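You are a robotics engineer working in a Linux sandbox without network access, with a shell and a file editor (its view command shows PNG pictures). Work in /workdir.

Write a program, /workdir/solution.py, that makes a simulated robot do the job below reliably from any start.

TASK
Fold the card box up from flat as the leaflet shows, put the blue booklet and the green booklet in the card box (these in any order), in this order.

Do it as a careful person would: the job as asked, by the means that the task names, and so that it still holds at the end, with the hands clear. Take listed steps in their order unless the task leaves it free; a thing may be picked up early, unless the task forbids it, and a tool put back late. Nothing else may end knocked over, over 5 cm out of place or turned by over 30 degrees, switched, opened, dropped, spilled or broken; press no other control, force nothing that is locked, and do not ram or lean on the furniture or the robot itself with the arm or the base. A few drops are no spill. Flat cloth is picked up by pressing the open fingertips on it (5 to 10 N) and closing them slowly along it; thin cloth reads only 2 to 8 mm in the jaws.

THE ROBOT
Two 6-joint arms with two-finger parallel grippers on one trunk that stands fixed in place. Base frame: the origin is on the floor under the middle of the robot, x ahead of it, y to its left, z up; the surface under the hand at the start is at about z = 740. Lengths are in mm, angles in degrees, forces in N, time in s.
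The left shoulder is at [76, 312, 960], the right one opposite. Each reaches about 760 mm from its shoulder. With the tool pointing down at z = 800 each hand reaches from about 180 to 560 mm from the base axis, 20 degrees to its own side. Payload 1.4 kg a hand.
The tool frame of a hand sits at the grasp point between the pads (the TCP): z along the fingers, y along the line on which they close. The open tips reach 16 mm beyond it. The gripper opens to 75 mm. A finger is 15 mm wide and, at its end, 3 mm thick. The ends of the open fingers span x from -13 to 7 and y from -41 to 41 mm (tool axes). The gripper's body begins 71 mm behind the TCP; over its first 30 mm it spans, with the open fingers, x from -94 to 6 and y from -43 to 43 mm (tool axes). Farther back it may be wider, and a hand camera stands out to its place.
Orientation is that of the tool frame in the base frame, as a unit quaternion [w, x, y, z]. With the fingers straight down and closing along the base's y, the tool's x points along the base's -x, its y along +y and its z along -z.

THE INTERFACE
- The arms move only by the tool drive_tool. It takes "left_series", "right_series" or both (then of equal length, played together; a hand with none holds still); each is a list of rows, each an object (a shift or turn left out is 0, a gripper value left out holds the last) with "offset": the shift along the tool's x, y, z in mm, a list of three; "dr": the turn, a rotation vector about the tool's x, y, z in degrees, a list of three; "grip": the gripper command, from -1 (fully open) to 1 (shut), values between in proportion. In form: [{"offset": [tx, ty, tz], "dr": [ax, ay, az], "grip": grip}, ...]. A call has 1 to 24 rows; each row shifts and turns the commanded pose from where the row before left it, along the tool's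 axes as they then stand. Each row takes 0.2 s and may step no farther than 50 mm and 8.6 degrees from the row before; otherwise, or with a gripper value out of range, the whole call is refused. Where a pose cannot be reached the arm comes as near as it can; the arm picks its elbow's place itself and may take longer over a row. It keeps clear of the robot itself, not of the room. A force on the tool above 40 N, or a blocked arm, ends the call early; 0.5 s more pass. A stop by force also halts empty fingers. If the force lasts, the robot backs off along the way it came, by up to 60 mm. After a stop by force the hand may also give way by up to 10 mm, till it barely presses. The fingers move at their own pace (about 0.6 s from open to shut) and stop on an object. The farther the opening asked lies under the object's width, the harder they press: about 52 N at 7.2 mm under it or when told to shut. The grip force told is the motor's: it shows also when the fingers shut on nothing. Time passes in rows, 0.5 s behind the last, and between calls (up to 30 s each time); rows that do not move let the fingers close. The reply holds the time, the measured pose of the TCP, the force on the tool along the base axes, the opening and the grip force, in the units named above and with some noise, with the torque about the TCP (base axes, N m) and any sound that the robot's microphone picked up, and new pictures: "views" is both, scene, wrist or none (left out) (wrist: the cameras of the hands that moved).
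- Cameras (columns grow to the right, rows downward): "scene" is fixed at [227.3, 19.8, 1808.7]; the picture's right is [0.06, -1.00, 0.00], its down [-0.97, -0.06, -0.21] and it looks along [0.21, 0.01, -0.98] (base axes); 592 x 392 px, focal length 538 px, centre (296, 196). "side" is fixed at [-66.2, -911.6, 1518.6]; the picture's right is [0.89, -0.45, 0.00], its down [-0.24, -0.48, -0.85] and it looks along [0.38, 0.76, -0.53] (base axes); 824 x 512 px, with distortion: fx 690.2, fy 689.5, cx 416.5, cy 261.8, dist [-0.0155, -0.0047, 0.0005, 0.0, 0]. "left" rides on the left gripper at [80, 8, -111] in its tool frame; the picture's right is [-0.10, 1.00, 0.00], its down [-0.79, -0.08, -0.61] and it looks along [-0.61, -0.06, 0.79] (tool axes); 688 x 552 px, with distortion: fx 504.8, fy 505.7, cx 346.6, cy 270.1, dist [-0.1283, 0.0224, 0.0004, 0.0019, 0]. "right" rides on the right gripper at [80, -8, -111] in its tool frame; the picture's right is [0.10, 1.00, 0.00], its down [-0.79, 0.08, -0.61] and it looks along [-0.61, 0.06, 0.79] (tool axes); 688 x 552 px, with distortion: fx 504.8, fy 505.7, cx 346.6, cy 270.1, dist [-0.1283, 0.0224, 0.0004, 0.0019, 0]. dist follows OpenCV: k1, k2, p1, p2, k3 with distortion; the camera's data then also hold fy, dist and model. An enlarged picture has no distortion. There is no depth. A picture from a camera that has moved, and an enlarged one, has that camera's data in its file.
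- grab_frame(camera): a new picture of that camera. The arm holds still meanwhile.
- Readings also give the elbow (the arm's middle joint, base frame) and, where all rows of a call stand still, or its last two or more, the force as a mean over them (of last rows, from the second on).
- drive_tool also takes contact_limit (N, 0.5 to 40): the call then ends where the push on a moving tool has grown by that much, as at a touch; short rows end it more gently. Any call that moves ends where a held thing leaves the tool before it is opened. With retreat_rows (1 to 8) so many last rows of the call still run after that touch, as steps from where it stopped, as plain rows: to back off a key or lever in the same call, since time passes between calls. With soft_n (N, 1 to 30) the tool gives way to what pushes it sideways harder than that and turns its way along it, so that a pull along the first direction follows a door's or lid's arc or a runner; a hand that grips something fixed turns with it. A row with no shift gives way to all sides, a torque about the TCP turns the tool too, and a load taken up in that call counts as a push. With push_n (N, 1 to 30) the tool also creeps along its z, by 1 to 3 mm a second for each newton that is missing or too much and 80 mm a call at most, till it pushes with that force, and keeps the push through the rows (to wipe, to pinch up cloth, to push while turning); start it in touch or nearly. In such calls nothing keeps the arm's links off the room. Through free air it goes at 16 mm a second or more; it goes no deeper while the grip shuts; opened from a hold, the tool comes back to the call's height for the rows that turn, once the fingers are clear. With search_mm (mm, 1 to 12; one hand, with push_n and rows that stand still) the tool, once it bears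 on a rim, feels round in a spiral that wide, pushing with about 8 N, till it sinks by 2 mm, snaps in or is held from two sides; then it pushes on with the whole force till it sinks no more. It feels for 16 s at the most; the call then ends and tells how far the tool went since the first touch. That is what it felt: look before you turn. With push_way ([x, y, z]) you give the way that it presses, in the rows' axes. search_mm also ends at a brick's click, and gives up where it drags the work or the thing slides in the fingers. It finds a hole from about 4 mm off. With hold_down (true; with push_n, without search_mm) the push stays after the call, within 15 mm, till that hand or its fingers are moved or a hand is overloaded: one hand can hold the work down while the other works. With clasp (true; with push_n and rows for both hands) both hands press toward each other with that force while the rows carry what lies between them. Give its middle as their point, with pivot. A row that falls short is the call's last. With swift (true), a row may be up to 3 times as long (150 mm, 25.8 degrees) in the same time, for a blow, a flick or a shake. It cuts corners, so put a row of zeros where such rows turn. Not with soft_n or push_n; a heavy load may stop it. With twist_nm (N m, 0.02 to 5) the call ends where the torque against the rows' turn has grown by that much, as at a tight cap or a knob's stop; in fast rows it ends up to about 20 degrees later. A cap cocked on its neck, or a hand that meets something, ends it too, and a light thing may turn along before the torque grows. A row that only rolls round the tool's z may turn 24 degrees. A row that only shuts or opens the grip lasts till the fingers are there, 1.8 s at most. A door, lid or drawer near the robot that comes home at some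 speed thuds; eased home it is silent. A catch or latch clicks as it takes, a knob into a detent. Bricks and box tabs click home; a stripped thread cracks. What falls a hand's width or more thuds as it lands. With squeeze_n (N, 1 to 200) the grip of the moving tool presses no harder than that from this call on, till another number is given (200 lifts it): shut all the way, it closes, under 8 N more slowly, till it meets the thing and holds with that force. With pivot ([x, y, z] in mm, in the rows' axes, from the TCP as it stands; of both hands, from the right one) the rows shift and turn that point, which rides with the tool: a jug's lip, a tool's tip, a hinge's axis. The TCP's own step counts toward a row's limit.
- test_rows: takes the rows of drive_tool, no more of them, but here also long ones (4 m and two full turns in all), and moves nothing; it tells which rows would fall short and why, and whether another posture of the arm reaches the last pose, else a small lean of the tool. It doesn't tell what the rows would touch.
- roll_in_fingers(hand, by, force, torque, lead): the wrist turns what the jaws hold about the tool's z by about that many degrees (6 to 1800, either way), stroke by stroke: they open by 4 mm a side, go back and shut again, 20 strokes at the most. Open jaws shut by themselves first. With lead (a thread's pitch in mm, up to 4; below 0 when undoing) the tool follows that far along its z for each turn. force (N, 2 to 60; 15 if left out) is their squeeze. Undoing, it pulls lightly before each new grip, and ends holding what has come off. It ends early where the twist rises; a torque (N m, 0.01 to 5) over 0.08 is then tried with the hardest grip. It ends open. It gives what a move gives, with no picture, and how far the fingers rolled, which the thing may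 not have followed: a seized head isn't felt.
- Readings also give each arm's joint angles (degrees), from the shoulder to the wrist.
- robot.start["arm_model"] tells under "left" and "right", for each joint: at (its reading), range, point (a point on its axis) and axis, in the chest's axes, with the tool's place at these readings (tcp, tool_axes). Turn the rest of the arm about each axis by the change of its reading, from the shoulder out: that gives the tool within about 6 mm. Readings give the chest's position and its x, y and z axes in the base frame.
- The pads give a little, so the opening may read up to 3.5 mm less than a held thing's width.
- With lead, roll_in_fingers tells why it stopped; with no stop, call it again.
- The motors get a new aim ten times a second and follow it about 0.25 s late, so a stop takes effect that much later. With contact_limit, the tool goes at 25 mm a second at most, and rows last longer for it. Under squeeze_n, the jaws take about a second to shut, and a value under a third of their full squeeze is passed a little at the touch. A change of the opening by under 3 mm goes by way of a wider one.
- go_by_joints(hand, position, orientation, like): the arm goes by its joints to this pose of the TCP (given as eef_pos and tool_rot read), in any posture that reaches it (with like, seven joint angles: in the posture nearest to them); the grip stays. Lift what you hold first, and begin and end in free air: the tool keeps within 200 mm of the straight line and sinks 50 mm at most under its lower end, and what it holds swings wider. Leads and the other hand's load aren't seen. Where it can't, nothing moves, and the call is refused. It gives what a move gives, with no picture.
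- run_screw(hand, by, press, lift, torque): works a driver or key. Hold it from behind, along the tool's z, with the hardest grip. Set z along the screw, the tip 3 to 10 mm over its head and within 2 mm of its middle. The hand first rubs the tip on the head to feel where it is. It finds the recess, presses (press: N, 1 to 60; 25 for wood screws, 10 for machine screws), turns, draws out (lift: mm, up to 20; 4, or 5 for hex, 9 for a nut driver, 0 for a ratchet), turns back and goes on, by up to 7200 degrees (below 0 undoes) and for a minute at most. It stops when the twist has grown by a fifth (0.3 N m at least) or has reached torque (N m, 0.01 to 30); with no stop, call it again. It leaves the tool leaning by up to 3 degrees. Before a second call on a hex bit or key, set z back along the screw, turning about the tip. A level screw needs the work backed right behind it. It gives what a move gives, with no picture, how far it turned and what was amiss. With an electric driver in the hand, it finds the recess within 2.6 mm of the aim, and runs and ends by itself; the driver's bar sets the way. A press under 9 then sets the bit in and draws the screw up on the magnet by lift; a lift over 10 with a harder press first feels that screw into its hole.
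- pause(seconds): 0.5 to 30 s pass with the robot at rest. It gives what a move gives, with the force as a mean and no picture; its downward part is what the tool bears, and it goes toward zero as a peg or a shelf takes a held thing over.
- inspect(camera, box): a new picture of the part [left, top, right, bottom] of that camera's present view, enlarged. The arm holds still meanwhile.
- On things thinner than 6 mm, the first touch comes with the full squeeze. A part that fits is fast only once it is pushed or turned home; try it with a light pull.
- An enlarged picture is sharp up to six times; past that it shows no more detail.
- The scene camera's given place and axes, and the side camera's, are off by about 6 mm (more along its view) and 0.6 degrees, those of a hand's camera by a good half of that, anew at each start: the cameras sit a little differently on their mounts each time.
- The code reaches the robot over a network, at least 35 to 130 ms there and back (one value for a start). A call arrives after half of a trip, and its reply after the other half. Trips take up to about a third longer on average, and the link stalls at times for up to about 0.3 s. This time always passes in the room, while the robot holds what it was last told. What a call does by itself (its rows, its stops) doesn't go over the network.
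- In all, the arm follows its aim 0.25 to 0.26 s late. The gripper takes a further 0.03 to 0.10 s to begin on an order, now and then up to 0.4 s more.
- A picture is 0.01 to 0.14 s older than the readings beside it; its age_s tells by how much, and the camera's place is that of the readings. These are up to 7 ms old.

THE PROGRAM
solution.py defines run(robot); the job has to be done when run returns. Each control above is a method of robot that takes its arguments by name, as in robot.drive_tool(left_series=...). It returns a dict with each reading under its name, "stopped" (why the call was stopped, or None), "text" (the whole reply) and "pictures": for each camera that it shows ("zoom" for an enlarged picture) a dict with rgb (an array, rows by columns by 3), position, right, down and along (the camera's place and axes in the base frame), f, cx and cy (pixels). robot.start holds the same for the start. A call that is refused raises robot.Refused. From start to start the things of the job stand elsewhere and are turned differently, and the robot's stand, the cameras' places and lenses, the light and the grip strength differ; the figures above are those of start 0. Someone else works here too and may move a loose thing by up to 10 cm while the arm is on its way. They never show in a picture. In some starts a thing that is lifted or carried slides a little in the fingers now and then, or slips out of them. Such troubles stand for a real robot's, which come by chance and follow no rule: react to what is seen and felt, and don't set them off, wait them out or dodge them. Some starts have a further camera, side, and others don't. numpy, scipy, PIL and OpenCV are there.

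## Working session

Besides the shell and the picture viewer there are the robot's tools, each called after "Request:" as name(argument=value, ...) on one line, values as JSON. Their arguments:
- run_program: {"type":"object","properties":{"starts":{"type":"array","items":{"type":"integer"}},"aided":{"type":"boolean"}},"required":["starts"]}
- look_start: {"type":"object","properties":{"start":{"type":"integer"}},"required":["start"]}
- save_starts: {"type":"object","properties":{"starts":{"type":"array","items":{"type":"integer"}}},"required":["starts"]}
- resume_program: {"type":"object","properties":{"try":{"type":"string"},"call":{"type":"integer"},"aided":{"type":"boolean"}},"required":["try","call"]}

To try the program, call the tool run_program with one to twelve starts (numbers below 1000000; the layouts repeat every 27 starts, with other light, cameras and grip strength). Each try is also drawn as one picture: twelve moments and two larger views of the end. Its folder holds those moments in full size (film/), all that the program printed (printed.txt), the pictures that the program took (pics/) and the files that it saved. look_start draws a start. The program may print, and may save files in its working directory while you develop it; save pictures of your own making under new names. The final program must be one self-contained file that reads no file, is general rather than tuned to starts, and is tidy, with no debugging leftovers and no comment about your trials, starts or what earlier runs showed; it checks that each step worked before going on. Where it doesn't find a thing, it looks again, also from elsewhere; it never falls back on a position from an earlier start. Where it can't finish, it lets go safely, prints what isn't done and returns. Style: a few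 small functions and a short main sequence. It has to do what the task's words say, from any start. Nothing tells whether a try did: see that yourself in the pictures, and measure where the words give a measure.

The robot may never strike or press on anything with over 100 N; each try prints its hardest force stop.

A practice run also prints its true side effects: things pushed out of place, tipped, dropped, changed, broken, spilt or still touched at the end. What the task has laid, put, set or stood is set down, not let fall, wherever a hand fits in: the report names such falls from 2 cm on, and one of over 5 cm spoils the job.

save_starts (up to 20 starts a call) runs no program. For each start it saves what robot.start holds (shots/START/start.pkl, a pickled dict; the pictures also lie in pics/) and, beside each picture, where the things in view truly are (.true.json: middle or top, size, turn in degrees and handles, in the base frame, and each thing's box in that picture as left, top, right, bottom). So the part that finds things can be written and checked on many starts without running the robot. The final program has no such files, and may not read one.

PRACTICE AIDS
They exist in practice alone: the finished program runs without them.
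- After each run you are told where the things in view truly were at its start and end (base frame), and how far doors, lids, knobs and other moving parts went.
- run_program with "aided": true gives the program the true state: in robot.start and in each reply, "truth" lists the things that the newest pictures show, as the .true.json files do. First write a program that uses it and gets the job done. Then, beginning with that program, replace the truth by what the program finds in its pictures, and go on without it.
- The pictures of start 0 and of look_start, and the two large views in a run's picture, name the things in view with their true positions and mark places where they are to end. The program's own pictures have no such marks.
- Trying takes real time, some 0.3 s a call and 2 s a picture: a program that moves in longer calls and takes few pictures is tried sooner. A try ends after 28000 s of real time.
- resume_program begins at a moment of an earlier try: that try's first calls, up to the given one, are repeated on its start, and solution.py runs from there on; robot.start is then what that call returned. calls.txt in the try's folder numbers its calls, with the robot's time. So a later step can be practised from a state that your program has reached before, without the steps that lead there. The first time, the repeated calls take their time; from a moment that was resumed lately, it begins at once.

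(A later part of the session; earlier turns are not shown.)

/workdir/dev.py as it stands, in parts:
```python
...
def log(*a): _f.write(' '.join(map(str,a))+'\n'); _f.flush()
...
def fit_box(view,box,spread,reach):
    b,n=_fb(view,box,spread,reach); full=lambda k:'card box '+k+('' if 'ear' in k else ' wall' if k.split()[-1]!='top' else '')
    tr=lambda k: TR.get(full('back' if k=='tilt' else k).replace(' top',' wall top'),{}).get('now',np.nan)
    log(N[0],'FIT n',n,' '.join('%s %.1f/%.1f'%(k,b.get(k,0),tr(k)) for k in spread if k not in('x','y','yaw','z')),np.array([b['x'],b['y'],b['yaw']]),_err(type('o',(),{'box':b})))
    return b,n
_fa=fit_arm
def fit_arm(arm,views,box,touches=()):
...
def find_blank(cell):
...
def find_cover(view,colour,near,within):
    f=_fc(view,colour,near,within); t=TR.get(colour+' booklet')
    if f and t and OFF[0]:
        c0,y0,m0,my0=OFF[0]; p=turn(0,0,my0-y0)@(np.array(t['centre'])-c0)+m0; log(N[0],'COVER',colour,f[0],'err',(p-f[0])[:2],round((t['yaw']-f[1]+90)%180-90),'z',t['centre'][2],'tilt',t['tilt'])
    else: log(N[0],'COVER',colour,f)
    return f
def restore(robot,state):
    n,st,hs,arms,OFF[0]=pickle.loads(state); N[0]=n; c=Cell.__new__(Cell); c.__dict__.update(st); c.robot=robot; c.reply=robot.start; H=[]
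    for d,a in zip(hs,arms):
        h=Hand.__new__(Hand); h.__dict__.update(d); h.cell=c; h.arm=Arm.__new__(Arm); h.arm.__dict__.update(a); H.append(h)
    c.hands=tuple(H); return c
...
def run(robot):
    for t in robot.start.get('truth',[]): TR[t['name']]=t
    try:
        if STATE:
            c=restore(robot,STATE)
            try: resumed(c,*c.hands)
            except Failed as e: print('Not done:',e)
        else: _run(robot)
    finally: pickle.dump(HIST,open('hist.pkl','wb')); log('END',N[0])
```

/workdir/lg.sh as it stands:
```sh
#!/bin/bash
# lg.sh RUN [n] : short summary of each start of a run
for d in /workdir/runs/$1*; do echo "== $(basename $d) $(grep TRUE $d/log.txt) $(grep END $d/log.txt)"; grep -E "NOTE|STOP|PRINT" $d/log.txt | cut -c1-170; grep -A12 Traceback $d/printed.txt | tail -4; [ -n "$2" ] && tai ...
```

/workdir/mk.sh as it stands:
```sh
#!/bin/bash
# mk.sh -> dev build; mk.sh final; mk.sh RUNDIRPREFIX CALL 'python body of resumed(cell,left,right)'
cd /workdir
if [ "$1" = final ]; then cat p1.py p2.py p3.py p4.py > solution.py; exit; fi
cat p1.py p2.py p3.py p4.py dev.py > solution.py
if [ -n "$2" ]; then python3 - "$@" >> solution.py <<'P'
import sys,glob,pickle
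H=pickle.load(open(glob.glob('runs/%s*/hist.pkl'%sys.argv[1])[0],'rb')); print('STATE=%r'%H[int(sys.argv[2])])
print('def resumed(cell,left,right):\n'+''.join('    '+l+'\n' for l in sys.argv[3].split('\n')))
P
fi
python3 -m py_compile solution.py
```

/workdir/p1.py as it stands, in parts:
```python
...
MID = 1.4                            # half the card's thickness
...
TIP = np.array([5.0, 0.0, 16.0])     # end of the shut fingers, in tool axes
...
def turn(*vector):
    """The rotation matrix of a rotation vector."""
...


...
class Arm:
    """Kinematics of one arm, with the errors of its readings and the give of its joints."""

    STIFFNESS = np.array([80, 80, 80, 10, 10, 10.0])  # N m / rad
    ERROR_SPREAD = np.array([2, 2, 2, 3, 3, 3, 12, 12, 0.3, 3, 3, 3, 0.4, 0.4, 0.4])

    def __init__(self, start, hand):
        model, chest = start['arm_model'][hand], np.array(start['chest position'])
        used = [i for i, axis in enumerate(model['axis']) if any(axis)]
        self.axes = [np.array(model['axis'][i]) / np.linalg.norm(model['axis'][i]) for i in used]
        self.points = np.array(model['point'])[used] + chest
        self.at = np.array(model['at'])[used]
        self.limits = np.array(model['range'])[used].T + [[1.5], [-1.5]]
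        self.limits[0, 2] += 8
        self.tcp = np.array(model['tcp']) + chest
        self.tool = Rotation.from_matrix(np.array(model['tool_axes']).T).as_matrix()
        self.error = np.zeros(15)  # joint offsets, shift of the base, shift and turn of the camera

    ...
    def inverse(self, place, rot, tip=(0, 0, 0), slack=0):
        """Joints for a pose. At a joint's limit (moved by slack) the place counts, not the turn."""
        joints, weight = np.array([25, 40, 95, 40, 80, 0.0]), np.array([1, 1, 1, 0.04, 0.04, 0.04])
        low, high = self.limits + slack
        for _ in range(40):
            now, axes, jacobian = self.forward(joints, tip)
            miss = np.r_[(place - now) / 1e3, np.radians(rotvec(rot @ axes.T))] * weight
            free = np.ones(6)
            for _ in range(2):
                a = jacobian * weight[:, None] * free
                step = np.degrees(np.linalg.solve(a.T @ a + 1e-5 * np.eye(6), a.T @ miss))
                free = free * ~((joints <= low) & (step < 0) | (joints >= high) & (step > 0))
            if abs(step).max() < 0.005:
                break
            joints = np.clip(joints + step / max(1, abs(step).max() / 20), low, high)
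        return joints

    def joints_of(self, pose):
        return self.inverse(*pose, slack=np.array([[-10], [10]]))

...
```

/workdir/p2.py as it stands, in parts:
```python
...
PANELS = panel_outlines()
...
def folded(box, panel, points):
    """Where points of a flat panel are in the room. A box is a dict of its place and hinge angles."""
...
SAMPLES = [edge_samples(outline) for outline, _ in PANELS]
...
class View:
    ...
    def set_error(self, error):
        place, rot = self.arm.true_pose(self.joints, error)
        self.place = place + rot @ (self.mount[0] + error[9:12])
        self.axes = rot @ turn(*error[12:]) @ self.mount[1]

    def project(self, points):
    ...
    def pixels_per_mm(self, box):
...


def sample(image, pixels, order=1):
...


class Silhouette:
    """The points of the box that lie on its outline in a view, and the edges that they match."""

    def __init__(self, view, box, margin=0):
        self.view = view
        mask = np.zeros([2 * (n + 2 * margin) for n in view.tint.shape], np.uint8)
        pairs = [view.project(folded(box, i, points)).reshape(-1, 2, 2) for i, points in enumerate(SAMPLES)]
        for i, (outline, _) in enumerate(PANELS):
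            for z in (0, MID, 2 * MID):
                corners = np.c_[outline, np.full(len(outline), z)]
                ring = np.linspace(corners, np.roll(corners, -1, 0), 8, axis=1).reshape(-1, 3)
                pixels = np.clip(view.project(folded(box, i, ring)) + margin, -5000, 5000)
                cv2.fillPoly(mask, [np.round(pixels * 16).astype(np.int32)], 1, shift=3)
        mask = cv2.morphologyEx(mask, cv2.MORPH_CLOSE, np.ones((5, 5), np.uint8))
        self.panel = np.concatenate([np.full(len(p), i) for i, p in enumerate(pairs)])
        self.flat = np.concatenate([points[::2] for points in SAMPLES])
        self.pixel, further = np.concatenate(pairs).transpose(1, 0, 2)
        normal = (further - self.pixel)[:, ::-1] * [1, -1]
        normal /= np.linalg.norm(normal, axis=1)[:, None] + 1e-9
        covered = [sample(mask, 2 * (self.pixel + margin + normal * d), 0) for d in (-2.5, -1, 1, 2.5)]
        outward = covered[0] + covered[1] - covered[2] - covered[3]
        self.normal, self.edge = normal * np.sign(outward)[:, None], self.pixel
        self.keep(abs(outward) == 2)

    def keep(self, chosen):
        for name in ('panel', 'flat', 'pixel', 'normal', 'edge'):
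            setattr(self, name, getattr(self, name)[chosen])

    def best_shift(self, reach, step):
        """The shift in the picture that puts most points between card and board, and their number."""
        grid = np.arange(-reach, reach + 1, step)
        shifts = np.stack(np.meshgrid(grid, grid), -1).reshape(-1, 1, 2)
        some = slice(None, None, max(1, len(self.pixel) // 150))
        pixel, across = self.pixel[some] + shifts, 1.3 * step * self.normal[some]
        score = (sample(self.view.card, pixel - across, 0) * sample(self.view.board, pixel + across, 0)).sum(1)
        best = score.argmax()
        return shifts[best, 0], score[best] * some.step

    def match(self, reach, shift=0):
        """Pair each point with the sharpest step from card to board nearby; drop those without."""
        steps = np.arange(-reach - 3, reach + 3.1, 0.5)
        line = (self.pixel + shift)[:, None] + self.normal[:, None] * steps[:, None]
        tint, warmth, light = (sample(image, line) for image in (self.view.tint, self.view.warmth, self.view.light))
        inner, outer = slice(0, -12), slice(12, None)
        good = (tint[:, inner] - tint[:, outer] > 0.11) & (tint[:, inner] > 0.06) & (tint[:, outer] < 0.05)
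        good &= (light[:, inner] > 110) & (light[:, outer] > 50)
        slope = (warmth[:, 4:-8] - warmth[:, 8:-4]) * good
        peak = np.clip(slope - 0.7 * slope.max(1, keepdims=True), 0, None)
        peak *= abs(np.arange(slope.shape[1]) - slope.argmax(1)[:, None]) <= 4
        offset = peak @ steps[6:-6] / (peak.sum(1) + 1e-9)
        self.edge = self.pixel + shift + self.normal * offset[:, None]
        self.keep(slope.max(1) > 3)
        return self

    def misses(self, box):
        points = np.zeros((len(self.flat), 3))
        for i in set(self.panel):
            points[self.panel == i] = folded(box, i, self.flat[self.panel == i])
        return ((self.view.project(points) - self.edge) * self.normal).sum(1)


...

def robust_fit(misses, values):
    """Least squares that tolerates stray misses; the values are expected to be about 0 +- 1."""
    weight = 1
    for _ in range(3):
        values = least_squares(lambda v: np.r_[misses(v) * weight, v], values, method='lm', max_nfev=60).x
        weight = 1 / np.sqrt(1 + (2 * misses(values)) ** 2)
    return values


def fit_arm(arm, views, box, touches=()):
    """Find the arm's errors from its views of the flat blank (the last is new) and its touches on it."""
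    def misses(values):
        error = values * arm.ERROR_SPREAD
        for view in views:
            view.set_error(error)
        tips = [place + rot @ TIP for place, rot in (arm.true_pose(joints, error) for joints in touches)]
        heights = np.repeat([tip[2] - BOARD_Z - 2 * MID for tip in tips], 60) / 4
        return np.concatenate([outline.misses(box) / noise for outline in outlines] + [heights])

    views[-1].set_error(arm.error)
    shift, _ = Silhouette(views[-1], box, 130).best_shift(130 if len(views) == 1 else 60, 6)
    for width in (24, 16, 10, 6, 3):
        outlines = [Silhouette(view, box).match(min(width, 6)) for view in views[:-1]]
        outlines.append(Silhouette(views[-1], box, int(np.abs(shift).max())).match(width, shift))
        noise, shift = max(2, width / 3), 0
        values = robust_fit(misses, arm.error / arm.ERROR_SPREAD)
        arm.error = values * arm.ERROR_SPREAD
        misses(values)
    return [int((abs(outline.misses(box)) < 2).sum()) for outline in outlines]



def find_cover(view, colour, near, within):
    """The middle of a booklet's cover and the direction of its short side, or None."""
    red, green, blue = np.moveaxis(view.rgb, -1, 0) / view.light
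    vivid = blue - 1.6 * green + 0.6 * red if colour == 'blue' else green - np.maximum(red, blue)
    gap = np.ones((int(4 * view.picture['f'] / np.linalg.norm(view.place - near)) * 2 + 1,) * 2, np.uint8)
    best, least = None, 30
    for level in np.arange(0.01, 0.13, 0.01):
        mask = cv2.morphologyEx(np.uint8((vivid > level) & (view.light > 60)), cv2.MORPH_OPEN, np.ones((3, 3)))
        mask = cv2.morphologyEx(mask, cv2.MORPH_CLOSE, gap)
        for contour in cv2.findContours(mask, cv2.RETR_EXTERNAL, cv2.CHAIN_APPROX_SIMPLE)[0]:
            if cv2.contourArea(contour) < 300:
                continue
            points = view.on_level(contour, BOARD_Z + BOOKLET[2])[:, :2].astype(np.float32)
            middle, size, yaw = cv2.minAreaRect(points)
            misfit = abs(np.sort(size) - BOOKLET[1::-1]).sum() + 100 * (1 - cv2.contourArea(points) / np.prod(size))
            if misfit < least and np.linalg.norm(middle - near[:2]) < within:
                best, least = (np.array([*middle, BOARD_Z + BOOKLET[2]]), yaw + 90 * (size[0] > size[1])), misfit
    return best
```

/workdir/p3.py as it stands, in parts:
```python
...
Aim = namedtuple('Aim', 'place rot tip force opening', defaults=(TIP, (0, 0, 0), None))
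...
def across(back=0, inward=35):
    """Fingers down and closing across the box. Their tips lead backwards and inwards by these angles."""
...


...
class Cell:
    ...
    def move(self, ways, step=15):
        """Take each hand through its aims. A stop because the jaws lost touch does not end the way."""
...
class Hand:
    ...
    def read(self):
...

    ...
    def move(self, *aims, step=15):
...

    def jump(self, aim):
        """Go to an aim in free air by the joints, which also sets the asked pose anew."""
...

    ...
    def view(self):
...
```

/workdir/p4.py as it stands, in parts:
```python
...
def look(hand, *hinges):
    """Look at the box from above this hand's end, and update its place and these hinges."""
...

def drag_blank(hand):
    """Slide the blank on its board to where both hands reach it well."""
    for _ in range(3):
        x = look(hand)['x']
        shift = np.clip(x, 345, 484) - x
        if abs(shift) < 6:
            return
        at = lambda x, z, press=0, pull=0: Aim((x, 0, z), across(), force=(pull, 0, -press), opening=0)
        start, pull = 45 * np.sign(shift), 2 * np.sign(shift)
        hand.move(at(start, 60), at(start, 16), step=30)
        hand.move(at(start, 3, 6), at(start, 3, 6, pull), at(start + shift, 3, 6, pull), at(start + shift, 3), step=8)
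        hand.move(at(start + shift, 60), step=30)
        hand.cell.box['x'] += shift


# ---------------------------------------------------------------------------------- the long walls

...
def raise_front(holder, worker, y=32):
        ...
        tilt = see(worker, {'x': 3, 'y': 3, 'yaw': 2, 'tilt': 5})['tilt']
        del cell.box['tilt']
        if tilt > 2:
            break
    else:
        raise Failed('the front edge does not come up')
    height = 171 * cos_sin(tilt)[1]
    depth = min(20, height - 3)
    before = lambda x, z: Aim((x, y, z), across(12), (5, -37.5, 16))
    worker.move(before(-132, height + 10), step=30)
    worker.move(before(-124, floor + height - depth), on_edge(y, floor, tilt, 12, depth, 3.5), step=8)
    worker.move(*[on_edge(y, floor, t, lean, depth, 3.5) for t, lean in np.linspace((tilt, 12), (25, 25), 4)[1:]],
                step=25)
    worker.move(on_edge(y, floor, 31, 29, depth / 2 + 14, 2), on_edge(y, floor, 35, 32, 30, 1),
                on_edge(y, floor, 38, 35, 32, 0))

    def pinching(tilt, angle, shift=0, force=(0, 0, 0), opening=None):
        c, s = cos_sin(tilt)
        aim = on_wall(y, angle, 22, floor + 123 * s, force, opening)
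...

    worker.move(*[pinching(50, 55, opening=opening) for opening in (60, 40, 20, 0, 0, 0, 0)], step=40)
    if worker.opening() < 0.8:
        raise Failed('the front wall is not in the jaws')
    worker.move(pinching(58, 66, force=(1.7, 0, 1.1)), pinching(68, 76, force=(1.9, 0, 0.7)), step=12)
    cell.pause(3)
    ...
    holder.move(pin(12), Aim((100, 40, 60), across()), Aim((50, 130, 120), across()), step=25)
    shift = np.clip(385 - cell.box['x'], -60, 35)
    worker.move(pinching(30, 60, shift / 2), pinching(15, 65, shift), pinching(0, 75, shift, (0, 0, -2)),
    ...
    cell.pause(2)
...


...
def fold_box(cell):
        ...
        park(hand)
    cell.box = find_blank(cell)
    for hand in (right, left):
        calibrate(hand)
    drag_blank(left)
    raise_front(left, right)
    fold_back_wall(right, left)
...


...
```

```bash
cd /workdir; python3 - <<'E'
s=open('p1.py').read()
s=s.replace("        self.limits[0, 2] += 8\n","        self.limits[0, 2] = 35  # the elbow stays bent\n")
s=s.replace("12, 12, 0.3, 3, 3, 3, 0.4","12, 12, 0.3, 3, 3, 7, 0.4")
s=s.replace("low, high = self.limits + slack","low, high = self.limits + slack").replace("slack=np.array([[-10], [10]])","slack=np.array([[-18], [10]])")
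open('p1.py','w').write(s)
s=open('p2.py').read()
s=s.replace('''        self.place = place + rot @ (self.mount[0] + error[9:12])
        self.axes = rot @ turn(*error[12:]) @ self.mount[1]
''','''        self.axes = rot @ self.mount[1] @ turn(*error[12:])
        self.place = place + rot @ self.mount[0] + self.axes @ error[9:12]
''')
a=s.index('class Silhouette:'); b=s.index('def robust_fit')
s=s[:a]+'''class Silhouette:
    """The points of the box that lie on its outline in a view, and the edges that they match."""

    def __init__(self, view, box, margin=0):
        self.view, self.box = view, box
        mask = np.zeros([2 * (n + 2 * margin) for n in view.tint.shape], np.uint8)
        pairs = [view.project(folded(box, i, points)).reshape(-1, 2, 2) for i, points in enumerate(SAMPLES)]
        for i, (outline, _) in enumerate(PANELS):
            for z in (0, MID, 2 * MID):
                corners = np.c_[outline, np.full(len(outline), z)]
                ring = np.linspace(corners, np.roll(corners, -1, 0), 8, axis=1).reshape(-1, 3)
                pixels = np.clip(view.project(folded(box, i, ring)) + margin, -5000, 5000)
                cv2.fillPoly(mask, [np.round(pixels * 16).astype(np.int32)], 1, shift=3)
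        mask = cv2.morphologyEx(mask, cv2.MORPH_CLOSE, np.ones((5, 5), np.uint8))
        self.panel = np.concatenate([np.full(len(p), i) for i, p in enumerate(pairs)])
        self.flat = np.concatenate([points[::2] for points in SAMPLES])
        self.pixel, further = np.concatenate(pairs).transpose(1, 0, 2)
        normal = (further - self.pixel)[:, ::-1] * [1, -1]
        normal /= np.linalg.norm(normal, axis=1)[:, None] + 1e-9
        covered = [sample(mask, 2 * (self.pixel + margin + normal * d), 0) for d in (-2.5, -1, 1, 2.5)]
        outward = covered[0] + covered[1] - covered[2] - covered[3]
        self.normal = normal * np.sign(outward)[:, None]
        self.keep(abs(outward) == 2)

    def keep(self, chosen):
        for name in ('panel', 'flat', 'pixel', 'normal'):
            setattr(self, name, getattr(self, name)[chosen])

    def points(self, box):
        points = np.zeros((len(self.flat), 3))
        for i in set(self.panel):
            points[self.panel == i] = folded(box, i, self.flat[self.panel == i])
        return points

    def match(self, reach):
        """Move each point to the sharpest step from card to board nearby; drop those without."""
        steps = np.arange(-reach - 3, reach + 3.1, 0.5)
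        line = self.pixel[:, None] + self.normal[:, None] * steps[:, None]
        tint, warmth, light = (sample(image, line) for image in (self.view.tint, self.view.warmth, self.view.light))
        inner, outer = slice(0, -12), slice(12, None)
        good = (tint[:, inner] - tint[:, outer] > 0.11) & (tint[:, inner] > 0.06) & (tint[:, outer] < 0.05)
        good &= (light[:, inner] > 110) & (light[:, outer] > 50)
        slope = (warmth[:, 4:-8] - warmth[:, 8:-4]) * good
        peak = np.clip(slope - 0.7 * slope.max(1, keepdims=True), 0, None)
        peak *= abs(np.arange(slope.shape[1]) - slope.argmax(1)[:, None]) <= 4
        self.pixel = self.pixel + self.normal * (peak @ steps[6:-6] / (peak.sum(1) + 1e-9))[:, None]
        self.keep(slope.max(1) > 3)
        return self

    def misses(self, box):
        return ((self.view.project(self.points(box)) - self.pixel) * self.normal).sum(1)


def slide_box(view, box, reach):
    """Slide the box over the board to where most of its outline lies between card and board."""
    scale = view.pixels_per_mm(box)
    outline = Silhouette(view, box, int(reach * scale))
    outline.keep(slice(None, None, max(1, len(outline.flat) // 200)))
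    grid = np.arange(-reach, reach + 1, 4)
    shifts = np.stack(np.meshgrid(grid, grid, 0), -1).reshape(-1, 1, 3)
    pixels, step = view.project(outline.points(box) + shifts), (1 + 3.5 * scale) * outline.normal
    score = (sample(view.card, pixels - step, 0) * sample(view.board, pixels + step, 0)).sum(1)
    x, y, _ = shifts[(score - 0.01 * np.linalg.norm(shifts[:, 0], axis=1)).argmax(), 0]
    return {**box, 'x': box['x'] + x, 'y': box['y'] + y}


def fit_box(view, box, spread, reach):
    """Fit the box's values named in spread to a view. Also gives the number of points that agree."""
    box = slide_box(view, box, reach)
    names, scale = list(spread), np.array(list(spread.values()), float)
    first, values = np.array([box.get(n, 0) for n in names], float), np.zeros(len(names))
    state = lambda v: {**box, **dict(zip(names, first + v * scale))}
    for width in np.array([10, 7.5, 5, 3, 1]) * max(0.8, view.pixels_per_mm(box)) + 1.5:
        outline = Silhouette(view, state(values)).match(width)
        if len(outline.flat) < 20:
            return box, 0
        values = robust_fit(lambda v: outline.misses(state(v)) / max(1.5, width / 3), values)
    return state(values), int((abs(outline.misses(state(values))) < 1.5).sum())


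'''+s[b:]
a=s.index("    views[-1].set_error(arm.error)\n"); b=s.index("        values = robust_fit(misses, arm.error")
s=s[:a]+'''    seen = slide_box(views[-1], box, 72 if len(views) == 1 else 32)
    for width in (24, 16, 10, 6, 3):
        outlines = [Silhouette(view, box).match(min(width, 6)) for view in views[:-1]]
        outlines.append(Silhouette(views[-1], seen).match(width))
        noise, seen = max(2, width / 3), box
'''+s[b:]
s=s.replace("(view.light > 60)), cv2.MORPH_OPEN","(view.light > 25)), cv2.MORPH_OPEN")
open('p2.py','w').write(s)
E
python3 t1.py; python3 t2.py "(0,3,7,10,8)"
```

```text
0 [3.2 16.3 0.5 10.4] 383 | 1 [-3.6 2.3 0.2 -4.8] 473 | 2 [-8.0 6.3 -0.4 9.7] 405
3 [-1.8 -7.8 -0.5 10.8] 479 | 4 [4.9 -3.0 0.1 -6.3] 463 | 5 [-14.6 -7.6 -0.4 1.0] 373
6 [10.0 -0.6 0.3 4.9] 358 | 7 [4.1 1.9 0.9 -1.2] 469 | 8 [2.1 5.3 -0.2 -10.9] 434
9 [-2.0 -8.3 -0.2 -2.8] 404 | 10 [7.2 -1.9 0.1 0.4] 480 | 11 [1.2 3.4 -0.2 5.8] 416
12 [6.5 5.5 -0.4 -11.5] 393 | 13 [-26.1 -5.7 0.5 1.4] 358 | 14 [-16.2 -3.8 -0.1 -3.6] 437
15 [-5.2 2.3 -0.6 5.8] 486 | 16 [-10.0 -5.7 -0.1 19.9] 465 | 17 [1.3 4.0 -0.5 3.1] 349
18 [-0.5 11.9 0.6 -5.5] 475 | 19 [-3.5 -10.6 0.1 1.1] 476 | 20 [13.1 1.8 -0.4 0.4] 477
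21 [-7.0 15.5 -0.2 -7.1] 312 | 22 [-2.5 -0.2 0.2 3.0] 353 | 23 [1.6 5.6 -0.2 -7.0] 317
24 [-5.2 -11.1 0.3 1.1] 479 | 25 [6.5 9.1 0.4 12.6] 383 | 26 [-2.6 4.1 0.3 7.6] 482
27 [15.7 -5.4 -0.3 1.6] 320 | 28 [-12.0 -5.7 -0.1 3.2] 475 | 29 [-5.7 -16.3 0.6 5.1] 476
30 [11.8 12.0 0.6 8.9] 468 | 31 [13.7 -13.6 0.1 1.5] 396 | 32 [7.2 20.7 -0.0 -14.2] 478
33 [-0.4 4.5 0.2 -4.5] 462 | 34 [4.7 -3.2 0.1 1.0] 466 | 35 [-5.0 0.3 -0.0 -1.4] 418
36 [10.8 5.0 0.1 0.2] 414 | 37 [5.2 -3.3 -0.1 2.3] 458 | 38 [12.9 -22.6 0.2 3.2] 477
39 [-0.7 0.8 0.3 4.9] 458 | 27.31855607032776
0 left [129, 177, 179, 127, 149] [-0.2 -1.5 2.2 -5.4 0.5 -0.9 -9.9 12.7 -0.0 -1.3 3.4 -1.6 0.1 -0.2 -0.1] 8.0s
   rms [0.7 1.1 0.2 1.0 159.8] max [1.3 3.4 0.3 2.4 208.0] min n 97.0
   touch [0.9 -0.4 1.0 0.4 0.9 -1.2]
0 right [104, 182, 159, 123, 150] [-0.4 -1.6 2.8 -4.6 -0.1 0.9 1.0 13.9 0.0 6.1 -1.5 -2.0 -0.1 0.4 0.0] 8.8s
   rms [1.0 0.9 0.2 1.1 160.4] max [2.1 1.7 0.5 2.2 217.0] min n 106.0
   touch [-0.3 -2.0 -0.6 -1.4 -0.4 -2.8]
13 left [97, 117, 142, 165, 156] [-1.3 -0.7 0.7 -1.9 -1.5 1.6 -33.7 -9.3 -0.0 -2.2 2.0 -8.0 -0.1 -0.2 -0.1] 8.0s
   rms [0.7 1.6 0.1 0.8 146.4] max [1.6 4.2 0.3 1.5 216.0] min n 93.0
   touch [0.7 -0.3 0.6 0.1 0.7 -1.4]
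13 right [79, 126, 151, 124, 114] [0.2 -0.8 2.4 0.2 1.5 3.8 -12.2 -6.6 -0.0 2.2 0.7 0.2 0.1 -0.2 -0.2] 8.6s
   rms [1.3 1.4 0.2 1.4 135.5] max [2.3 3.3 0.5 3.1 172.0] min n 77.0
   touch [-0.7 -2.9 -0.5 -2.3 -0.0 -3.0]
20 left [82, 101, 149, 151, 148] [0.2 0.4 0.6 1.2 0.9 -1.8 21.6 0.5 -0.1 -2.0 0.6 -3.1 -0.1 -0.3 -0.1] 8.6s
   rms [0.9 0.8 0.2 1.0 138.5] max [2.0 1.8 0.4 2.2 197.0] min n 86.0
   touch [-3.2 -5.1 -3.3 -5.2 -3.5 -6.2]
20 right [96, 124, 148, 142, 159] [-0.5 -0.8 1.2 -2.9 -0.2 -1.3 7.4 0.9 0.0 3.7 -0.8 -4.7 0.1 0.2 -0.1] 8.1s
   rms [0.5 0.8 0.1 0.5 140.2] max [1.0 2.3 0.2 1.4 186.0] min n 86.0
   touch [0.1 -1.2 0.2 -0.9 0.3 -1.4]
```

```bash
cd /workdir; python3 - <<'E'
s=open('p4.py').read()
a=s.index('def drag_blank'); b=s.index('# ---------------------------------------------------------------------------------- the long walls')
s=s[:a]+'''def shove_blank(cell):
    """Shove the blank by its two end flaps to where both hands reach it well."""
    for _ in range(3):
        x = look(cell.hands[0])['x']
        shift = np.clip(x, 360, 495) - x
        if abs(shift) < 7:
            return
        edge, way = -62 * np.sign(shift), np.sign(shift)
        at = lambda x, z, force=(0, 0, 0): Aim((x, 170, z), across(0, 15), TIP, force, 0)
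        for hand in cell.hands:
            hand.jump(at(edge - 12 * way, 90))
        for step, aims in ((25, [at(edge - 12 * way, 14)]),
                           (6, [at(edge - 12 * way, 0, (0, 0, -3)), at(edge + shift, 0, (1.5 * way, 0, -3))]),
                           (15, [at(edge + shift - 8 * way, 4), at(edge + shift - 8 * way, 70)])):
            cell.move(dict.fromkeys(cell.hands, aims), step)
        cell.box['x'] += shift


'''+s[b:]
s=s.replace("    drag_blank(left)\n","    shove_blank(cell)\n")
s=s.replace("    cell.box = find_blank(cell)\n","    cell.box = find_blank(cell)\n    cell.home = cell.box['x']\n")
s=s.replace("shift = np.clip(385 - cell.box['x'], -60, 35)","shift = np.clip(385, cell.home - 85, cell.home + 70) - cell.box['x']")
s=s.replace("""    before = lambda x, z: Aim((x, y, z), across(12), (5, -37.5, 16))
    worker.move(before(-132, height + 10), step=30)
    worker.move(before(-124, floor + height - depth), on_edge""","""    before = lambda z, lean: Aim((-124, y, z), across(lean), (5, -37.5, 16))
    worker.move(before(height + 10, 5), step=30)
    worker.move(before(floor + height - depth, 8), on_edge""")
open('p4.py','w').write(s)
s=open('dev.py').read()
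s=s.replace("    return b,n\n","    VIEWS.append((N[0],PICS[0],view.place,view.axes,dict(b),{k:t.get('now') for k,t in TR.items() if 'now' in t}))\n    return b,n\n",1)
s=s.replace("SEEN={}","SEEN={}; VIEWS=[]; PICS=[0]")
s=s.replace("N[0]+=1\n","N[0]+=1; PICS[0]+=control=='grab_frame'\n")
s=s.replace("finally: pickle.dump","finally: pickle.dump(VIEWS,open('views.pkl','wb')); pickle.dump")
s=s.replace("    else: log(N[0],'COVER',colour,f)\n","    else: log(N[0],'COVER',colour,f)\n    VIEWS.append((N[0],PICS[0],view.place,view.axes,(colour,near,within),t))\n")
s=s.replace("log('END',N[0])","log('END',N[0],_final())")
s=s.replace("def restore(","""def _final():
    o=[''.join(w[0] for w in n.split()[2:])+'%d'%t['now'] for n,t in TR.items() if 'now' in t and not 76<t['now']<102]
    b=TR.get('card box')
    return ' '.join(o)+' '+' '.join(str(np.array(TR[c+' booklet']['centre'])-b['centre']) for c in ('blue','green') if c+' booklet' in TR)
def restore(""")
open('dev.py','w').write(s)
E
./mk.sh
```

```text
(no output)
```

Request:
run_program(starts=[7,1,25,6,24], aided=true)

```text
start 7: the program ran to its end; ended at 126 s after 75 calls; force stops 0; side effects: order box front is still touched; order box back is still touched; picture: runs/062_start7/film.png
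truly, at the start (base frame, mm): card box middle [312.0, 24.0, 753.0], turned -91.0 degrees; blue booklet middle [364.0, 361.0, 763.0], turned -62.0 degrees; card box inside top [316.0, 24.0, 755.0], turned -91.0 degrees; green booklet middle [286.0, -313.0, 763.0], turned 176.0 degrees; card box right inner wall middle [311.0, -148.0, 753.0], turned to 0.0 degrees (shut 90.0, open 0.0); card box right wall top middle [311.0, -121.0, 753.0], turned to 0.0 degrees (shut 90.0, open 0.0); card box right outer wall middle [311.0, -94.0, 753.0], turned to 0.0 degrees (shut 90.0, open 0.0); card box right front ear middle [227.0, -92.0, 753.0], turned to 0.0 degrees (shut 90.0, open 0.0); card box right back ear middle [395.0, -94.0, 753.0], turned to 0.0 degrees (shut 90.0, open 0.0); blue work board middle [302.0, 24.0, 746.0], turned -91.0 degrees; card box front wall middle [227.0, 25.0, 753.0], turned to 0.0 degrees (shut 90.0, open 0.0); card box back wall middle [398.0, 23.0, 753.0], turned to 0.0 degrees (shut 90.0, open 0.0); leaflet middle [579.0, -60.0, 873.0], turned -93.0 degrees; card box left outer wall middle [313.0, 141.0, 753.0], turned to 0.0 degrees (shut 90.0, open 0.0); card box left front ear middle [229.0, 141.0, 753.0], turned to 0.0 degrees (shut 90.0, open 0.0); card box left back ear middle [398.0, 140.0, 753.0], turned to 0.0 degrees (shut 90.0, open 0.0)
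truly, at the end (base frame, mm): card box middle [376.0, 17.0, 805.0], turned -90.0 degrees; blue booklet middle [364.0, 362.0, 763.0], turned -62.0 degrees; card box inside top [380.0, 17.0, 804.0], turned -90.0 degrees; green booklet middle [286.0, -313.0, 763.0], turned 176.0 degrees; card box back wall middle [447.0, 18.0, 757.0], turned to -1.0 degrees (shut 90.0, open 0.0); card box front wall middle [305.0, 17.0, 853.0], turned to 0.7 degrees (shut 90.0, open 0.0); card box right front ear middle [306.0, -100.0, 851.0], turned to -0.1 degrees (shut 90.0, open 0.0); card box left back ear middle [446.0, 134.0, 759.0], turned to 0.7 degrees (shut 90.0, open 0.0); card box right back ear middle [446.0, -99.0, 758.0], turned to 0.7 degrees (shut 90.0, open 0.0); card box left outer wall middle [376.0, 135.0, 806.0], turned to 0.1 degrees (shut 90.0, open 0.0); blue work board middle [302.0, 24.0, 746.0], turned -91.0 degrees; leaflet middle [579.0, -60.0, 873.0], turned -93.0 degrees; card box right outer wall middle [376.0, -100.0, 805.0], turned to 0.1 degrees (shut 90.0, open 0.0); card box left wall top middle [376.0, 162.0, 806.0], turned to 0.1 degrees (shut 90.0, open 0.0); card box left front ear middle [306.0, 134.0, 853.0], turned to -0.1 degrees (shut 90.0, open 0.0); card box right wall top middle [376.0, -127.0, 804.0], turned to 0.1 degrees (shut 90.0, open 0.0)
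truly, parts that move: card box right inner wall turns from 90 (shut) to 0 (open) degrees: 0 at the start, 0 to 0.2 on the way, 0.2 at the end; card box right wall top turns from 90 (shut) to 0 (open) degrees: 0 at the start, 0 to 0.1 on the way, 0.1 at the end; card box right outer wall turns from 90 (shut) to 0 (open) degrees: 0 at the start, 0 to 1.1 on the way, 0.1 at the end; card box right front ear turns from 90 (shut) to 0 (open) degrees: 0 at the start, -0.1 to 0 on the way, -0.1 at the end; card box right back ear turns from 90 (shut) to 0 (open) degrees: 0 at the start, 0 to 0.7 on the way, 0.7 at the end; card box front wall turns from 90 (shut) to 0 (open) degrees: 0 at the start, 0 to 3 on the way, 0.7 at the end; card box back wall turns from 90 (shut) to 0 (open) degrees: 0 at the start, -1 to 11.6 on the way, -1 at the end; card box left outer wall turns from 90 (shut) to 0 (open) degrees: 0 at the start, 0 to 0.2 on the way, 0.1 at the end
Not done: the box is not where it was

start 1: the program ran to its end; ended at 379 s after 229 calls; force stops 0; side effects: none; picture: runs/062_start1/film.png
truly, at the start (base frame, mm): card box middle [516.0, 90.0, 753.0], turned -90.0 degrees; blue booklet middle [591.0, 368.0, 763.0], turned -37.0 degrees; card box inside top [520.0, 90.0, 755.0], turned -90.0 degrees; green booklet middle [542.0, -211.0, 763.0], turned 53.0 degrees; card box left front ear middle [432.0, 206.0, 753.0], turned to 0.0 degrees (shut 90.0, open 0.0); card box left inner wall middle [516.0, 261.0, 753.0], turned to 0.0 degrees (shut 90.0, open 0.0); card box left wall top middle [516.0, 235.0, 753.0], turned to 0.0 degrees (shut 90.0, open 0.0)
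truly, at the end (base frame, mm): card box middle [446.0, 88.0, 753.0], turned -89.0 degrees; blue booklet middle [448.0, 123.0, 766.0], turned -89.0 degrees; card box inside top [450.0, 88.0, 755.0], turned -89.0 degrees; green booklet middle [448.0, 51.0, 766.0], turned 90.0 degrees; card box left front ear middle [409.0, 178.0, 777.0], turned to 89.5 degrees (shut 90.0, open 0.0); card box left wall top middle [444.0, 179.0, 802.0], turned to 80.7 degrees (shut 90.0, open 0.0); card box left outer wall middle [444.0, 182.0, 778.0], turned to 89.5 degrees (shut 90.0, open 0.0); card box left inner wall middle [444.0, 175.0, 779.0], turned to 98.3 degrees (shut 90.0, open 0.0); card box left back ear middle [479.0, 179.0, 777.0], turned to 89.5 degrees (shut 90.0, open 0.0); card box front wall middle [384.0, 87.0, 778.0], turned to 89.4 degrees (shut 90.0, open 0.0)
truly, parts that move: card box left front ear turns from 90 (shut) to 0 (open) degrees: 0 at the start, 0 to 157.6 on the way, 89.5 at the end; card box left inner wall turns from 90 (shut) to 0 (open) degrees: 0 at the start, 0 to 109.6 on the way, 98.3 at the end; card box left wall top turns from 90 (shut) to 0 (open) degrees: 0 at the start, 0 to 99.4 on the way, 80.7 at the end; card box left outer wall turns from 90 (shut) to 0 (open) degrees: 0 at the start, 0 to 90.6 on the way, 89.5 at the end; card box right front ear turns from 90 (shut) to 0 (open) degrees: 0 at the start, 0 to 156.5 on the way, 89.5 at the end; card box right wall top turns from 90 (shut) to 0 (open) degrees: 0 at the start, 0 to 99.4 on the way, 80.9 at the end; card box right inner wall turns from 90 (shut) to 0 (open) degrees: 0 at the start, 0 to 111.5 on the way, 98.2 at the end; card box right outer wall turns from 90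 (shut) to 0 (open) degrees: 0 at the start, 0 to 90.6 on the way, 89.5 at the end

start 25: the program ran to its end; ended at 376 s after 224 calls; force stops 1, the hardest at 40 N; side effects: none; picture: runs/062_start25/film.png
truly, at the start (base frame, mm): card box middle [370.0, -12.0, 753.0], turned -90.0 degrees; blue booklet middle [329.0, 244.0, 763.0], turned 21.0 degrees; card box inside top [374.0, -12.0, 755.0], turned -90.0 degrees; green booklet middle [317.0, -314.0, 763.0], turned -141.0 degrees; card box right inner wall middle [370.0, -184.0, 753.0], turned to 0.0 degrees (shut 90.0, open 0.0); card box right wall top middle [370.0, -157.0, 753.0], turned to 0.0 degrees (shut 90.0, open 0.0); card box right outer wall middle [370.0, -130.0, 753.0], turned to 0.0 degrees (shut 90.0, open 0.0); card box right front ear middle [286.0, -130.0, 753.0], turned to 0.0 degrees (shut 90.0, open 0.0); card box right back ear middle [454.0, -129.0, 753.0], turned to 0.0 degrees (shut 90.0, open 0.0); card box left front ear middle [285.0, 104.0, 753.0], turned to 0.0 degrees (shut 90.0, open 0.0); card box left outer wall middle [369.0, 105.0, 753.0], turned to 0.0 degrees (shut 90.0, open 0.0); card box front wall middle [284.0, -13.0, 753.0], turned to 0.0 degrees (shut 90.0, open 0.0); card box left wall top middle [369.0, 132.0, 753.0], turned to 0.0 degrees (shut 90.0, open 0.0); blue work board middle [360.0, -12.0, 746.0], turned -90.0 degrees; card box left inner wall middle [369.0, 159.0, 753.0], turned to 0.0 degrees (shut 90.0, open 0.0); card box back wall middle [455.0, -12.0, 753.0], turned to 0.0 degrees (shut 90.0, open 0.0)
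truly, at the end (base frame, mm): card box middle [404.0, -10.0, 753.0], turned -89.0 degrees; blue booklet middle [407.0, 26.0, 766.0], turned 91.0 degrees; card box inside top [408.0, -10.0, 755.0], turned -89.0 degrees; green booklet middle [406.0, -47.0, 766.0], turned -89.0 degrees; blue paste cloth middle [532.0, -620.0, 767.0], its own corners [[593.0, -620.0, 755.0], [552.0, -696.0, 746.0], [601.0, -654.0, 746.0], [492.0, -529.0, 741.0]], 20% lying open; card box left wall top middle [402.0, 80.0, 802.0], turned to 81.3 degrees (shut 90.0, open 0.0); card box left front ear middle [367.0, 79.0, 777.0], turned to 89.5 degrees (shut 90.0, open 0.0); card box right front ear middle [370.0, -101.0, 777.0], turned to 89.5 degrees (shut 90.0, open 0.0); card box left outer wall middle [402.0, 83.0, 778.0], turned to 89.5 degrees (shut 90.0, open 0.0); card box right wall top middle [405.0, -101.0, 802.0], turned to 81.9 degrees (shut 90.0, open 0.0)
truly, parts that move: card box right inner wall turns from 90 (shut) to 0 (open) degrees: 0 at the start, 0 to 109.3 on the way, 97.2 at the end; card box right wall top turns from 90 (shut) to 0 (open) degrees: 0 at the start, 0 to 99.1 on the way, 81.9 at the end; card box right outer wall turns from 90 (shut) to 0 (open) degrees: 0 at the start, 0 to 90.6 on the way, 89.4 at the end; card box right front ear turns from 90 (shut) to 0 (open) degrees: 0 at the start, 0 to 159.5 on the way, 89.5 at the end; card box right back ear turns from 90 (shut) to 0 (open) degrees: 0 at the start, -34.2 to 159.3 on the way, 89.5 at the end; card box left front ear turns from 90 (shut) to 0 (open) degrees: 0 at the start, 0 to 156.8 on the way, 89.5 at the end; card box left outer wall turns from 90 (shut) to 0 (open) degrees: 0 at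 the start, 0 to 90.6 on the way, 89.5 at the end; card box front wall turns from 90 (shut) to 0 (open) degrees: 0 at the start, 0 to 94.5 on the way, 88.6 at the end

start 6: the program ran to its end; ended at 341 s after 206 calls; force stops 0; side effects: none; picture: runs/062_start6/film.png
truly, at the start (base frame, mm): card box middle [406.0, 104.0, 753.0], turned -90.0 degrees; blue booklet middle [382.0, 463.0, 760.0], turned 69.0 degrees; card box inside top [410.0, 104.0, 755.0], turned -90.0 degrees; green booklet middle [434.0, -214.0, 763.0], turned 42.0 degrees; card box left front ear middle [321.0, 221.0, 753.0], turned to 0.0 degrees (shut 90.0, open 0.0); card box right front ear middle [321.0, -13.0, 753.0], turned to 0.0 degrees (shut 90.0, open 0.0); card box left outer wall middle [405.0, 222.0, 753.0], turned to 0.0 degrees (shut 90.0, open 0.0); card box left wall top middle [405.0, 249.0, 753.0], turned to 0.0 degrees (shut 90.0, open 0.0); card box left inner wall middle [405.0, 276.0, 753.0], turned to 0.0 degrees (shut 90.0, open 0.0); card box front wall middle [320.0, 104.0, 753.0], turned to 0.0 degrees (shut 90.0, open 0.0); card box right outer wall middle [406.0, -13.0, 753.0], turned to 0.0 degrees (shut 90.0, open 0.0); card box right wall top middle [406.0, -41.0, 753.0], turned to 0.0 degrees (shut 90.0, open 0.0); card box right inner wall middle [406.0, -68.0, 753.0], turned to 0.0 degrees (shut 90.0, open 0.0); blue work board middle [396.0, 104.0, 746.0], turned -90.0 degrees; card box left back ear middle [490.0, 221.0, 753.0], turned to 0.0 degrees (shut 90.0, open 0.0); card box back wall middle [491.0, 104.0, 753.0], turned to -0.0 degrees (shut 90.0, open 0.0)
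truly, at the end (base frame, mm): card box middle [390.0, 104.0, 753.0], turned -89.0 degrees; blue booklet middle [393.0, 135.0, 766.0], turned 91.0 degrees; card box inside top [394.0, 104.0, 755.0], turned -89.0 degrees; green booklet middle [433.0, -216.0, 763.0], turned 43.0 degrees; card box right wall top middle [392.0, 14.0, 802.0], turned to 81.1 degrees (shut 90.0, open 0.0); card box right outer wall middle [392.0, 11.0, 778.0], turned to 89.5 degrees (shut 90.0, open 0.0); card box right back ear middle [427.0, 15.0, 776.0], turned to 89.5 degrees (shut 90.0, open 0.0); card box right inner wall middle [392.0, 18.0, 779.0], turned to 98.0 degrees (shut 90.0, open 0.0); card box right front ear middle [357.0, 13.0, 776.0], turned to 89.5 degrees (shut 90.0, open 0.0); card box back wall middle [452.0, 105.0, 778.0], turned to 90.1 degrees (shut 90.0, open 0.0); blue work board middle [396.0, 104.0, 746.0], turned -90.0 degrees; card box front wall middle [329.0, 103.0, 778.0], turned to 89.7 degrees (shut 90.0, open 0.0); card box left wall top middle [388.0, 194.0, 802.0], turned to 81.8 degrees (shut 90.0, open 0.0); card box left front ear middle [354.0, 193.0, 776.0], turned to 89.5 degrees (shut 90.0, open 0.0); card box left outer wall middle [388.0, 198.0, 778.0], turned to 89.5 degrees (shut 90.0, open 0.0); leaflet middle [705.0, 39.0, 873.0], turned -82.0 degrees
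truly, parts that move: card box left front ear turns from 90 (shut) to 0 (open) degrees: 0 at the start, 0 to 157.1 on the way, 89.5 at the end; card box right front ear turns from 90 (shut) to 0 (open) degrees: 0 at the start, 0 to 157.8 on the way, 89.5 at the end; card box left outer wall turns from 90 (shut) to 0 (open) degrees: 0 at the start, 0 to 90.6 on the way, 89.5 at the end; card box left wall top turns from 90 (shut) to 0 (open) degrees: 0 at the start, 0 to 99.3 on the way, 81.8 at the end; card box left inner wall turns from 90 (shut) to 0 (open) degrees: 0 at the start, 0 to 109 on the way, 97.2 at the end; card box front wall turns from 90 (shut) to 0 (open) degrees: 0 at the start, 0 to 94.2 on the way, 89.7 at the end; card box right outer wall turns from 90 (shut) to 0 (open) degrees: 0 at the start, 0 to 90.6 on the way, 89.5 at the end; card box right wall top turns from 90 (shut) to 0 (open) degrees: 0 at the start, 0 to 99.4 on the way, 81.1 at the end
Not done: the booklet is not in the jaws

start 24: the program ran to its end; ended at 354 s after 217 calls; force stops 0; side effects: none; picture: runs/062_start24/film.png
truly, at the start (base frame, mm): card box middle [466.0, -28.0, 753.0], turned -89.0 degrees; blue booklet middle [498.0, 263.0, 763.0], turned -12.0 degrees; card box inside top [470.0, -28.0, 755.0], turned -89.0 degrees; green booklet middle [437.0, -338.0, 763.0], turned 73.0 degrees; card box left inner wall middle [463.0, 144.0, 753.0], turned to 0.0 degrees (shut 90.0, open 0.0); card box left front ear middle [380.0, 87.0, 753.0], turned to 0.0 degrees (shut 90.0, open 0.0); card box left wall top middle [464.0, 117.0, 753.0], turned to 0.0 degrees (shut 90.0, open 0.0); card box right inner wall middle [469.0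, -200.0, 753.0], turned to 0.0 degrees (shut 90.0, open 0.0); card box right front ear middle [383.0, -146.0, 753.0], turned to 0.0 degrees (shut 90.0, open 0.0)
truly, at the end (base frame, mm): card box middle [411.0, -29.0, 753.0], turned -88.0 degrees; blue booklet middle [412.0, 6.0, 766.0], turned -88.0 degrees; card box inside top [415.0, -29.0, 755.0], turned -88.0 degrees; green booklet middle [416.0, -65.0, 766.0], turned 92.0 degrees; card box right front ear middle [380.0, -120.0, 776.0], turned to 89.5 degrees (shut 90.0, open 0.0); card box right wall top middle [415.0, -119.0, 802.0], turned to 80.0 degrees (shut 90.0, open 0.0); card box right outer wall middle [415.0, -122.0, 778.0], turned to 89.5 degrees (shut 90.0, open 0.0); card box right inner wall middle [414.0, -115.0, 779.0], turned to 99.0 degrees (shut 90.0, open 0.0); card box right back ear middle [449.0, -117.0, 777.0], turned to 89.5 degrees (shut 90.0, open 0.0)
truly, parts that move: card box left inner wall turns from 90 (shut) to 0 (open) degrees: 0 at the start, 0 to 109.2 on the way, 97.9 at the end; card box left front ear turns from 90 (shut) to 0 (open) degrees: 0 at the start, 0 to 157.9 on the way, 89.5 at the end; card box left wall top turns from 90 (shut) to 0 (open) degrees: 0 at the start, 0 to 99.4 on the way, 81.1 at the end; card box right inner wall turns from 90 (shut) to 0 (open) degrees: 0 at the start, 0 to 109.8 on the way, 99 at the end; card box right front ear turns from 90 (shut) to 0 (open) degrees: 0 at the start, 0 to 158.3 on the way, 89.5 at the end; card box right wall top turns from 90 (shut) to 0 (open) degrees: 0 at the start, 0 to 99.5 on the way, 80 at the end; card box right outer wall turns from 90 (shut) to 0 (open) degrees: 0 at the start, 0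 to 90.6 on the way, 89.5 at the end; card box right back ear turns from 90 (shut) to 0 (open) degrees: 0 at the start, -45.8 to 161.2 on the way, 89.5 at the end
```

```bash
cd /workdir; ./lg.sh 062 | grep -v "click, click"; grep -E "shove|FIT|flick_fro:[78]|raise" runs/062_start7/log.txt | tail -22| cut -c1-110; tail -12 runs/062_start6/log.txt | cut -c1-110; grep -E "shove|FIT" runs/062_start1/log.txt | sed -n '3,14p' | cut -c1-110
```

```text
== 062_start1 TRUE [516 90 753] END 229  [2 35 13] [2 -37 13]
== 062_start24 TRUE [466 -28 753] END 217  [1 35 13] [5 -36 13]
== 062_start25 TRUE [370 -12 753] END 224  [3 36 13] [2 -37 13]
   NOTE 120 stopped in row 1 (left hand): the force on the tool passed its limit at 40 N (the readings are from after the stop); the commanded pose is now the mea
   STOP 120 stopped in row 1 (left hand): the force on the tool passed its limit a
   NOTE 162 stopped in row 3 (right hand): the held thing left the tool; the commanded pose is now the measured one
   STOP 162 stopped in row 3 (right hand): the held thing left the tool; the comma
== 062_start6 TRUE [406 104 753] END 206  [3 31 13] [43 -320 10]
   NOTE 205 stopped in row 4 (right hand): the held thing left the tool; the commanded pose is now the measured one
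   STOP 205 stopped in row 4 (right hand): the held thing left the tool; the comma
PRINT Not done: the booklet is not in the jaws
== 062_start7 TRUE [312 24 753] END 75 riw0 rwt0 row0 rfe0 rbe0 fw0 bw-1 low0 lfe0 lbe0 liw0 lwt0 [-12 345 -42] [-90 -330 -42]
PRINT Not done: the box is not where it was
38 shove_bla:14 r [-34 175 -1] e [-16 5 -1] op0.2  box[36.8 -1.4 -4]
39 shove_bla:14 l [-28 171 68] e [-1 1 -2] op0.0  box[38.8 -0.3 -3]
39 shove_bla:14 r [-28 170 68] e [-2 0 -2] op0.2  box[38.8 -0.3 -3]
42 FIT n 100  [355.2 25.9 -3.7] box[0 -0.2 0.6]
43 raise_fro:4 r [-66 200 128] e [-1 0 -2] op0.2  box[0 -0.2 0.6]
44 raise_fro:5 l [96 5 18] e [2 0 2] op0.1  box[0 -0.2 0.6]
45 raise_fro:6 l [89 7 0] e [-5 2 -3] op0.1  box[0 -0.2 0.6]
49 flick_fro:7 r [-75 40 98] e [2 8 -5] op74.8 fw3 bw11 box[11 -2 1.6] t29
50 flick_fro:8 r [-128 34 98] e [0 2 -2] op74.8  box[0 -1.2 1.6]
51 FIT n 125 tilt 1.1/-0.1 [357.5 26 -2.8] box[-2.3 -1.3 0.7]
55 flick_fro:7 r [-76 40 98] e [1 8 -5] op74.8 fw2 bw10 box[9.7 -3.1 1.7] t29
56 flick_fro:8 r [-127 32 100] e [1 0 0] op74.8  box[-1.3 -3.3 1.7]
57 FIT n 129 tilt 1.0/0.1 [358.4 25.5 -1.9] box[-2.1 -2.9 0.8]
61 flick_fro:7 r [-76 39 97] e [0 7 -6] op74.8 bw8 box[9.9 -3.7 0.8] t29
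62 flick_fro:8 r [-129 33 99] e [-1 1 -1] op74.8  box[-1.1 -3.8 0.8]
63 FIT n 131 tilt 0.9/-0.1 [359 24 -1.1] box[-1.8 -2.3 0]
67 flick_fro:7 r [-76 39 98] e [1 7 -5] op74.8 bw6 box[11.2 -3 1] t30
68 flick_fro:8 r [-128 31 100] e [0 -1 0] op74.8  box[-0.8 -3.2 1]
69 FIT n 124 tilt 1.2/0.0 [360.5 21.4 -0.1] box[-2.3 -0.6 0]
73 flick_fro:7 r [-69 39 99] e [8 7 -4] op74.8 bw3 box[15.8 -2.3 1] t32
74 flick_fro:8 r [-127 32 99] e [1 0 -1] op74.8  box[19.7 -1.3 1] t34
75 FIT n 0 tilt 4.0/-1.0 [372.5 33.4 -0.1] box[7.7 -13.3 1] t34
198 pick_book:2 r op74.5  box[-1.8 1.6 -0.3]
199 pick_book:3 r [27 303 102] e [0 -2 2] op74.5  box[-1.8 1.6 -0.3]
200 COVER green [442.9 -211.8 774] err [3 -2.6] -1 z 763.0 tilt 0
201 pick_book:7 r [34 314 38] e [1 0 3] op74.5  box[-1.8 1.6 -0.3]
202 pick_book:8 r [33 314 -3] e [1 -1 3] op74.5  box[-1.8 1.6 -0.3]
203 pick_book:12 r [30 314 -2] e [-2 0 -3] op74.5  box[-1.8 1.6 -0.3]
204 pick_book:13 r op55.9  box[-1.8 1.6 -0.3]
   NOTE 205 stopped in row 4 (right hand): the held thing left the tool; the commanded pose is now the measure
   STOP 205 stopped in row 4 (right hand): the held thing left the tool; the comma
206 pick_book:15 r [33 314 75] e [1 -1 -1] op0.1  box[-1.8 1.6 -0.3]
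PRINT Not done: the booklet is not in the jaws
END 206  [3 31 13] [43 -320 10]
34 FIT n 232  [513.3 93.7 0.3] box[-0.9 -1.4 -0.1]
35 shove_bla:10 l [74 170 92] e [0 0 2] op74.9  box[-0.9 -1.4 -0.1]
36 shove_bla:10 r [70 164 88] e [-4 -6 -2] op0.0  box[-0.9 -1.4 -0.1]
37 shove_bla:14 l [75 170 18] e [1 0 4] op0.2  box[-0.9 -1.4 -0.1]
37 shove_bla:14 r [73 171 16] e [-1 1 2] op0.0  box[-0.9 -1.4 -0.1]
38 shove_bla:14 l [42 170 -2] e [-2 0 -2] op0.2  box[-20.9 -1.4 -1.1]
38 shove_bla:14 r [38 172 -2] e [-5 2 -2] op0.0  box[-20.9 -1.4 -1.1]
39 shove_bla:14 l [51 170 66] e [-1 0 -4] op0.2  box[-21.9 -1.4 -0.1]
39 shove_bla:14 r [52 171 70] e [0 1 0] op0.0  box[-21.9 -1.4 -0.1]
42 FIT n 248  [490.8 92.1 -0.5] box[0.6 0.1 0.7]
51 FIT n 158 tilt 4.9/4.7 [490.8 94.4 -0.3] box[-0.4 -2.2 0.5] t5
65 FIT n 121 front 94.4/94.0 back 38.7/36.4 [435.6 94.7 0.9] box[-0.3 0.3 0.3]
```

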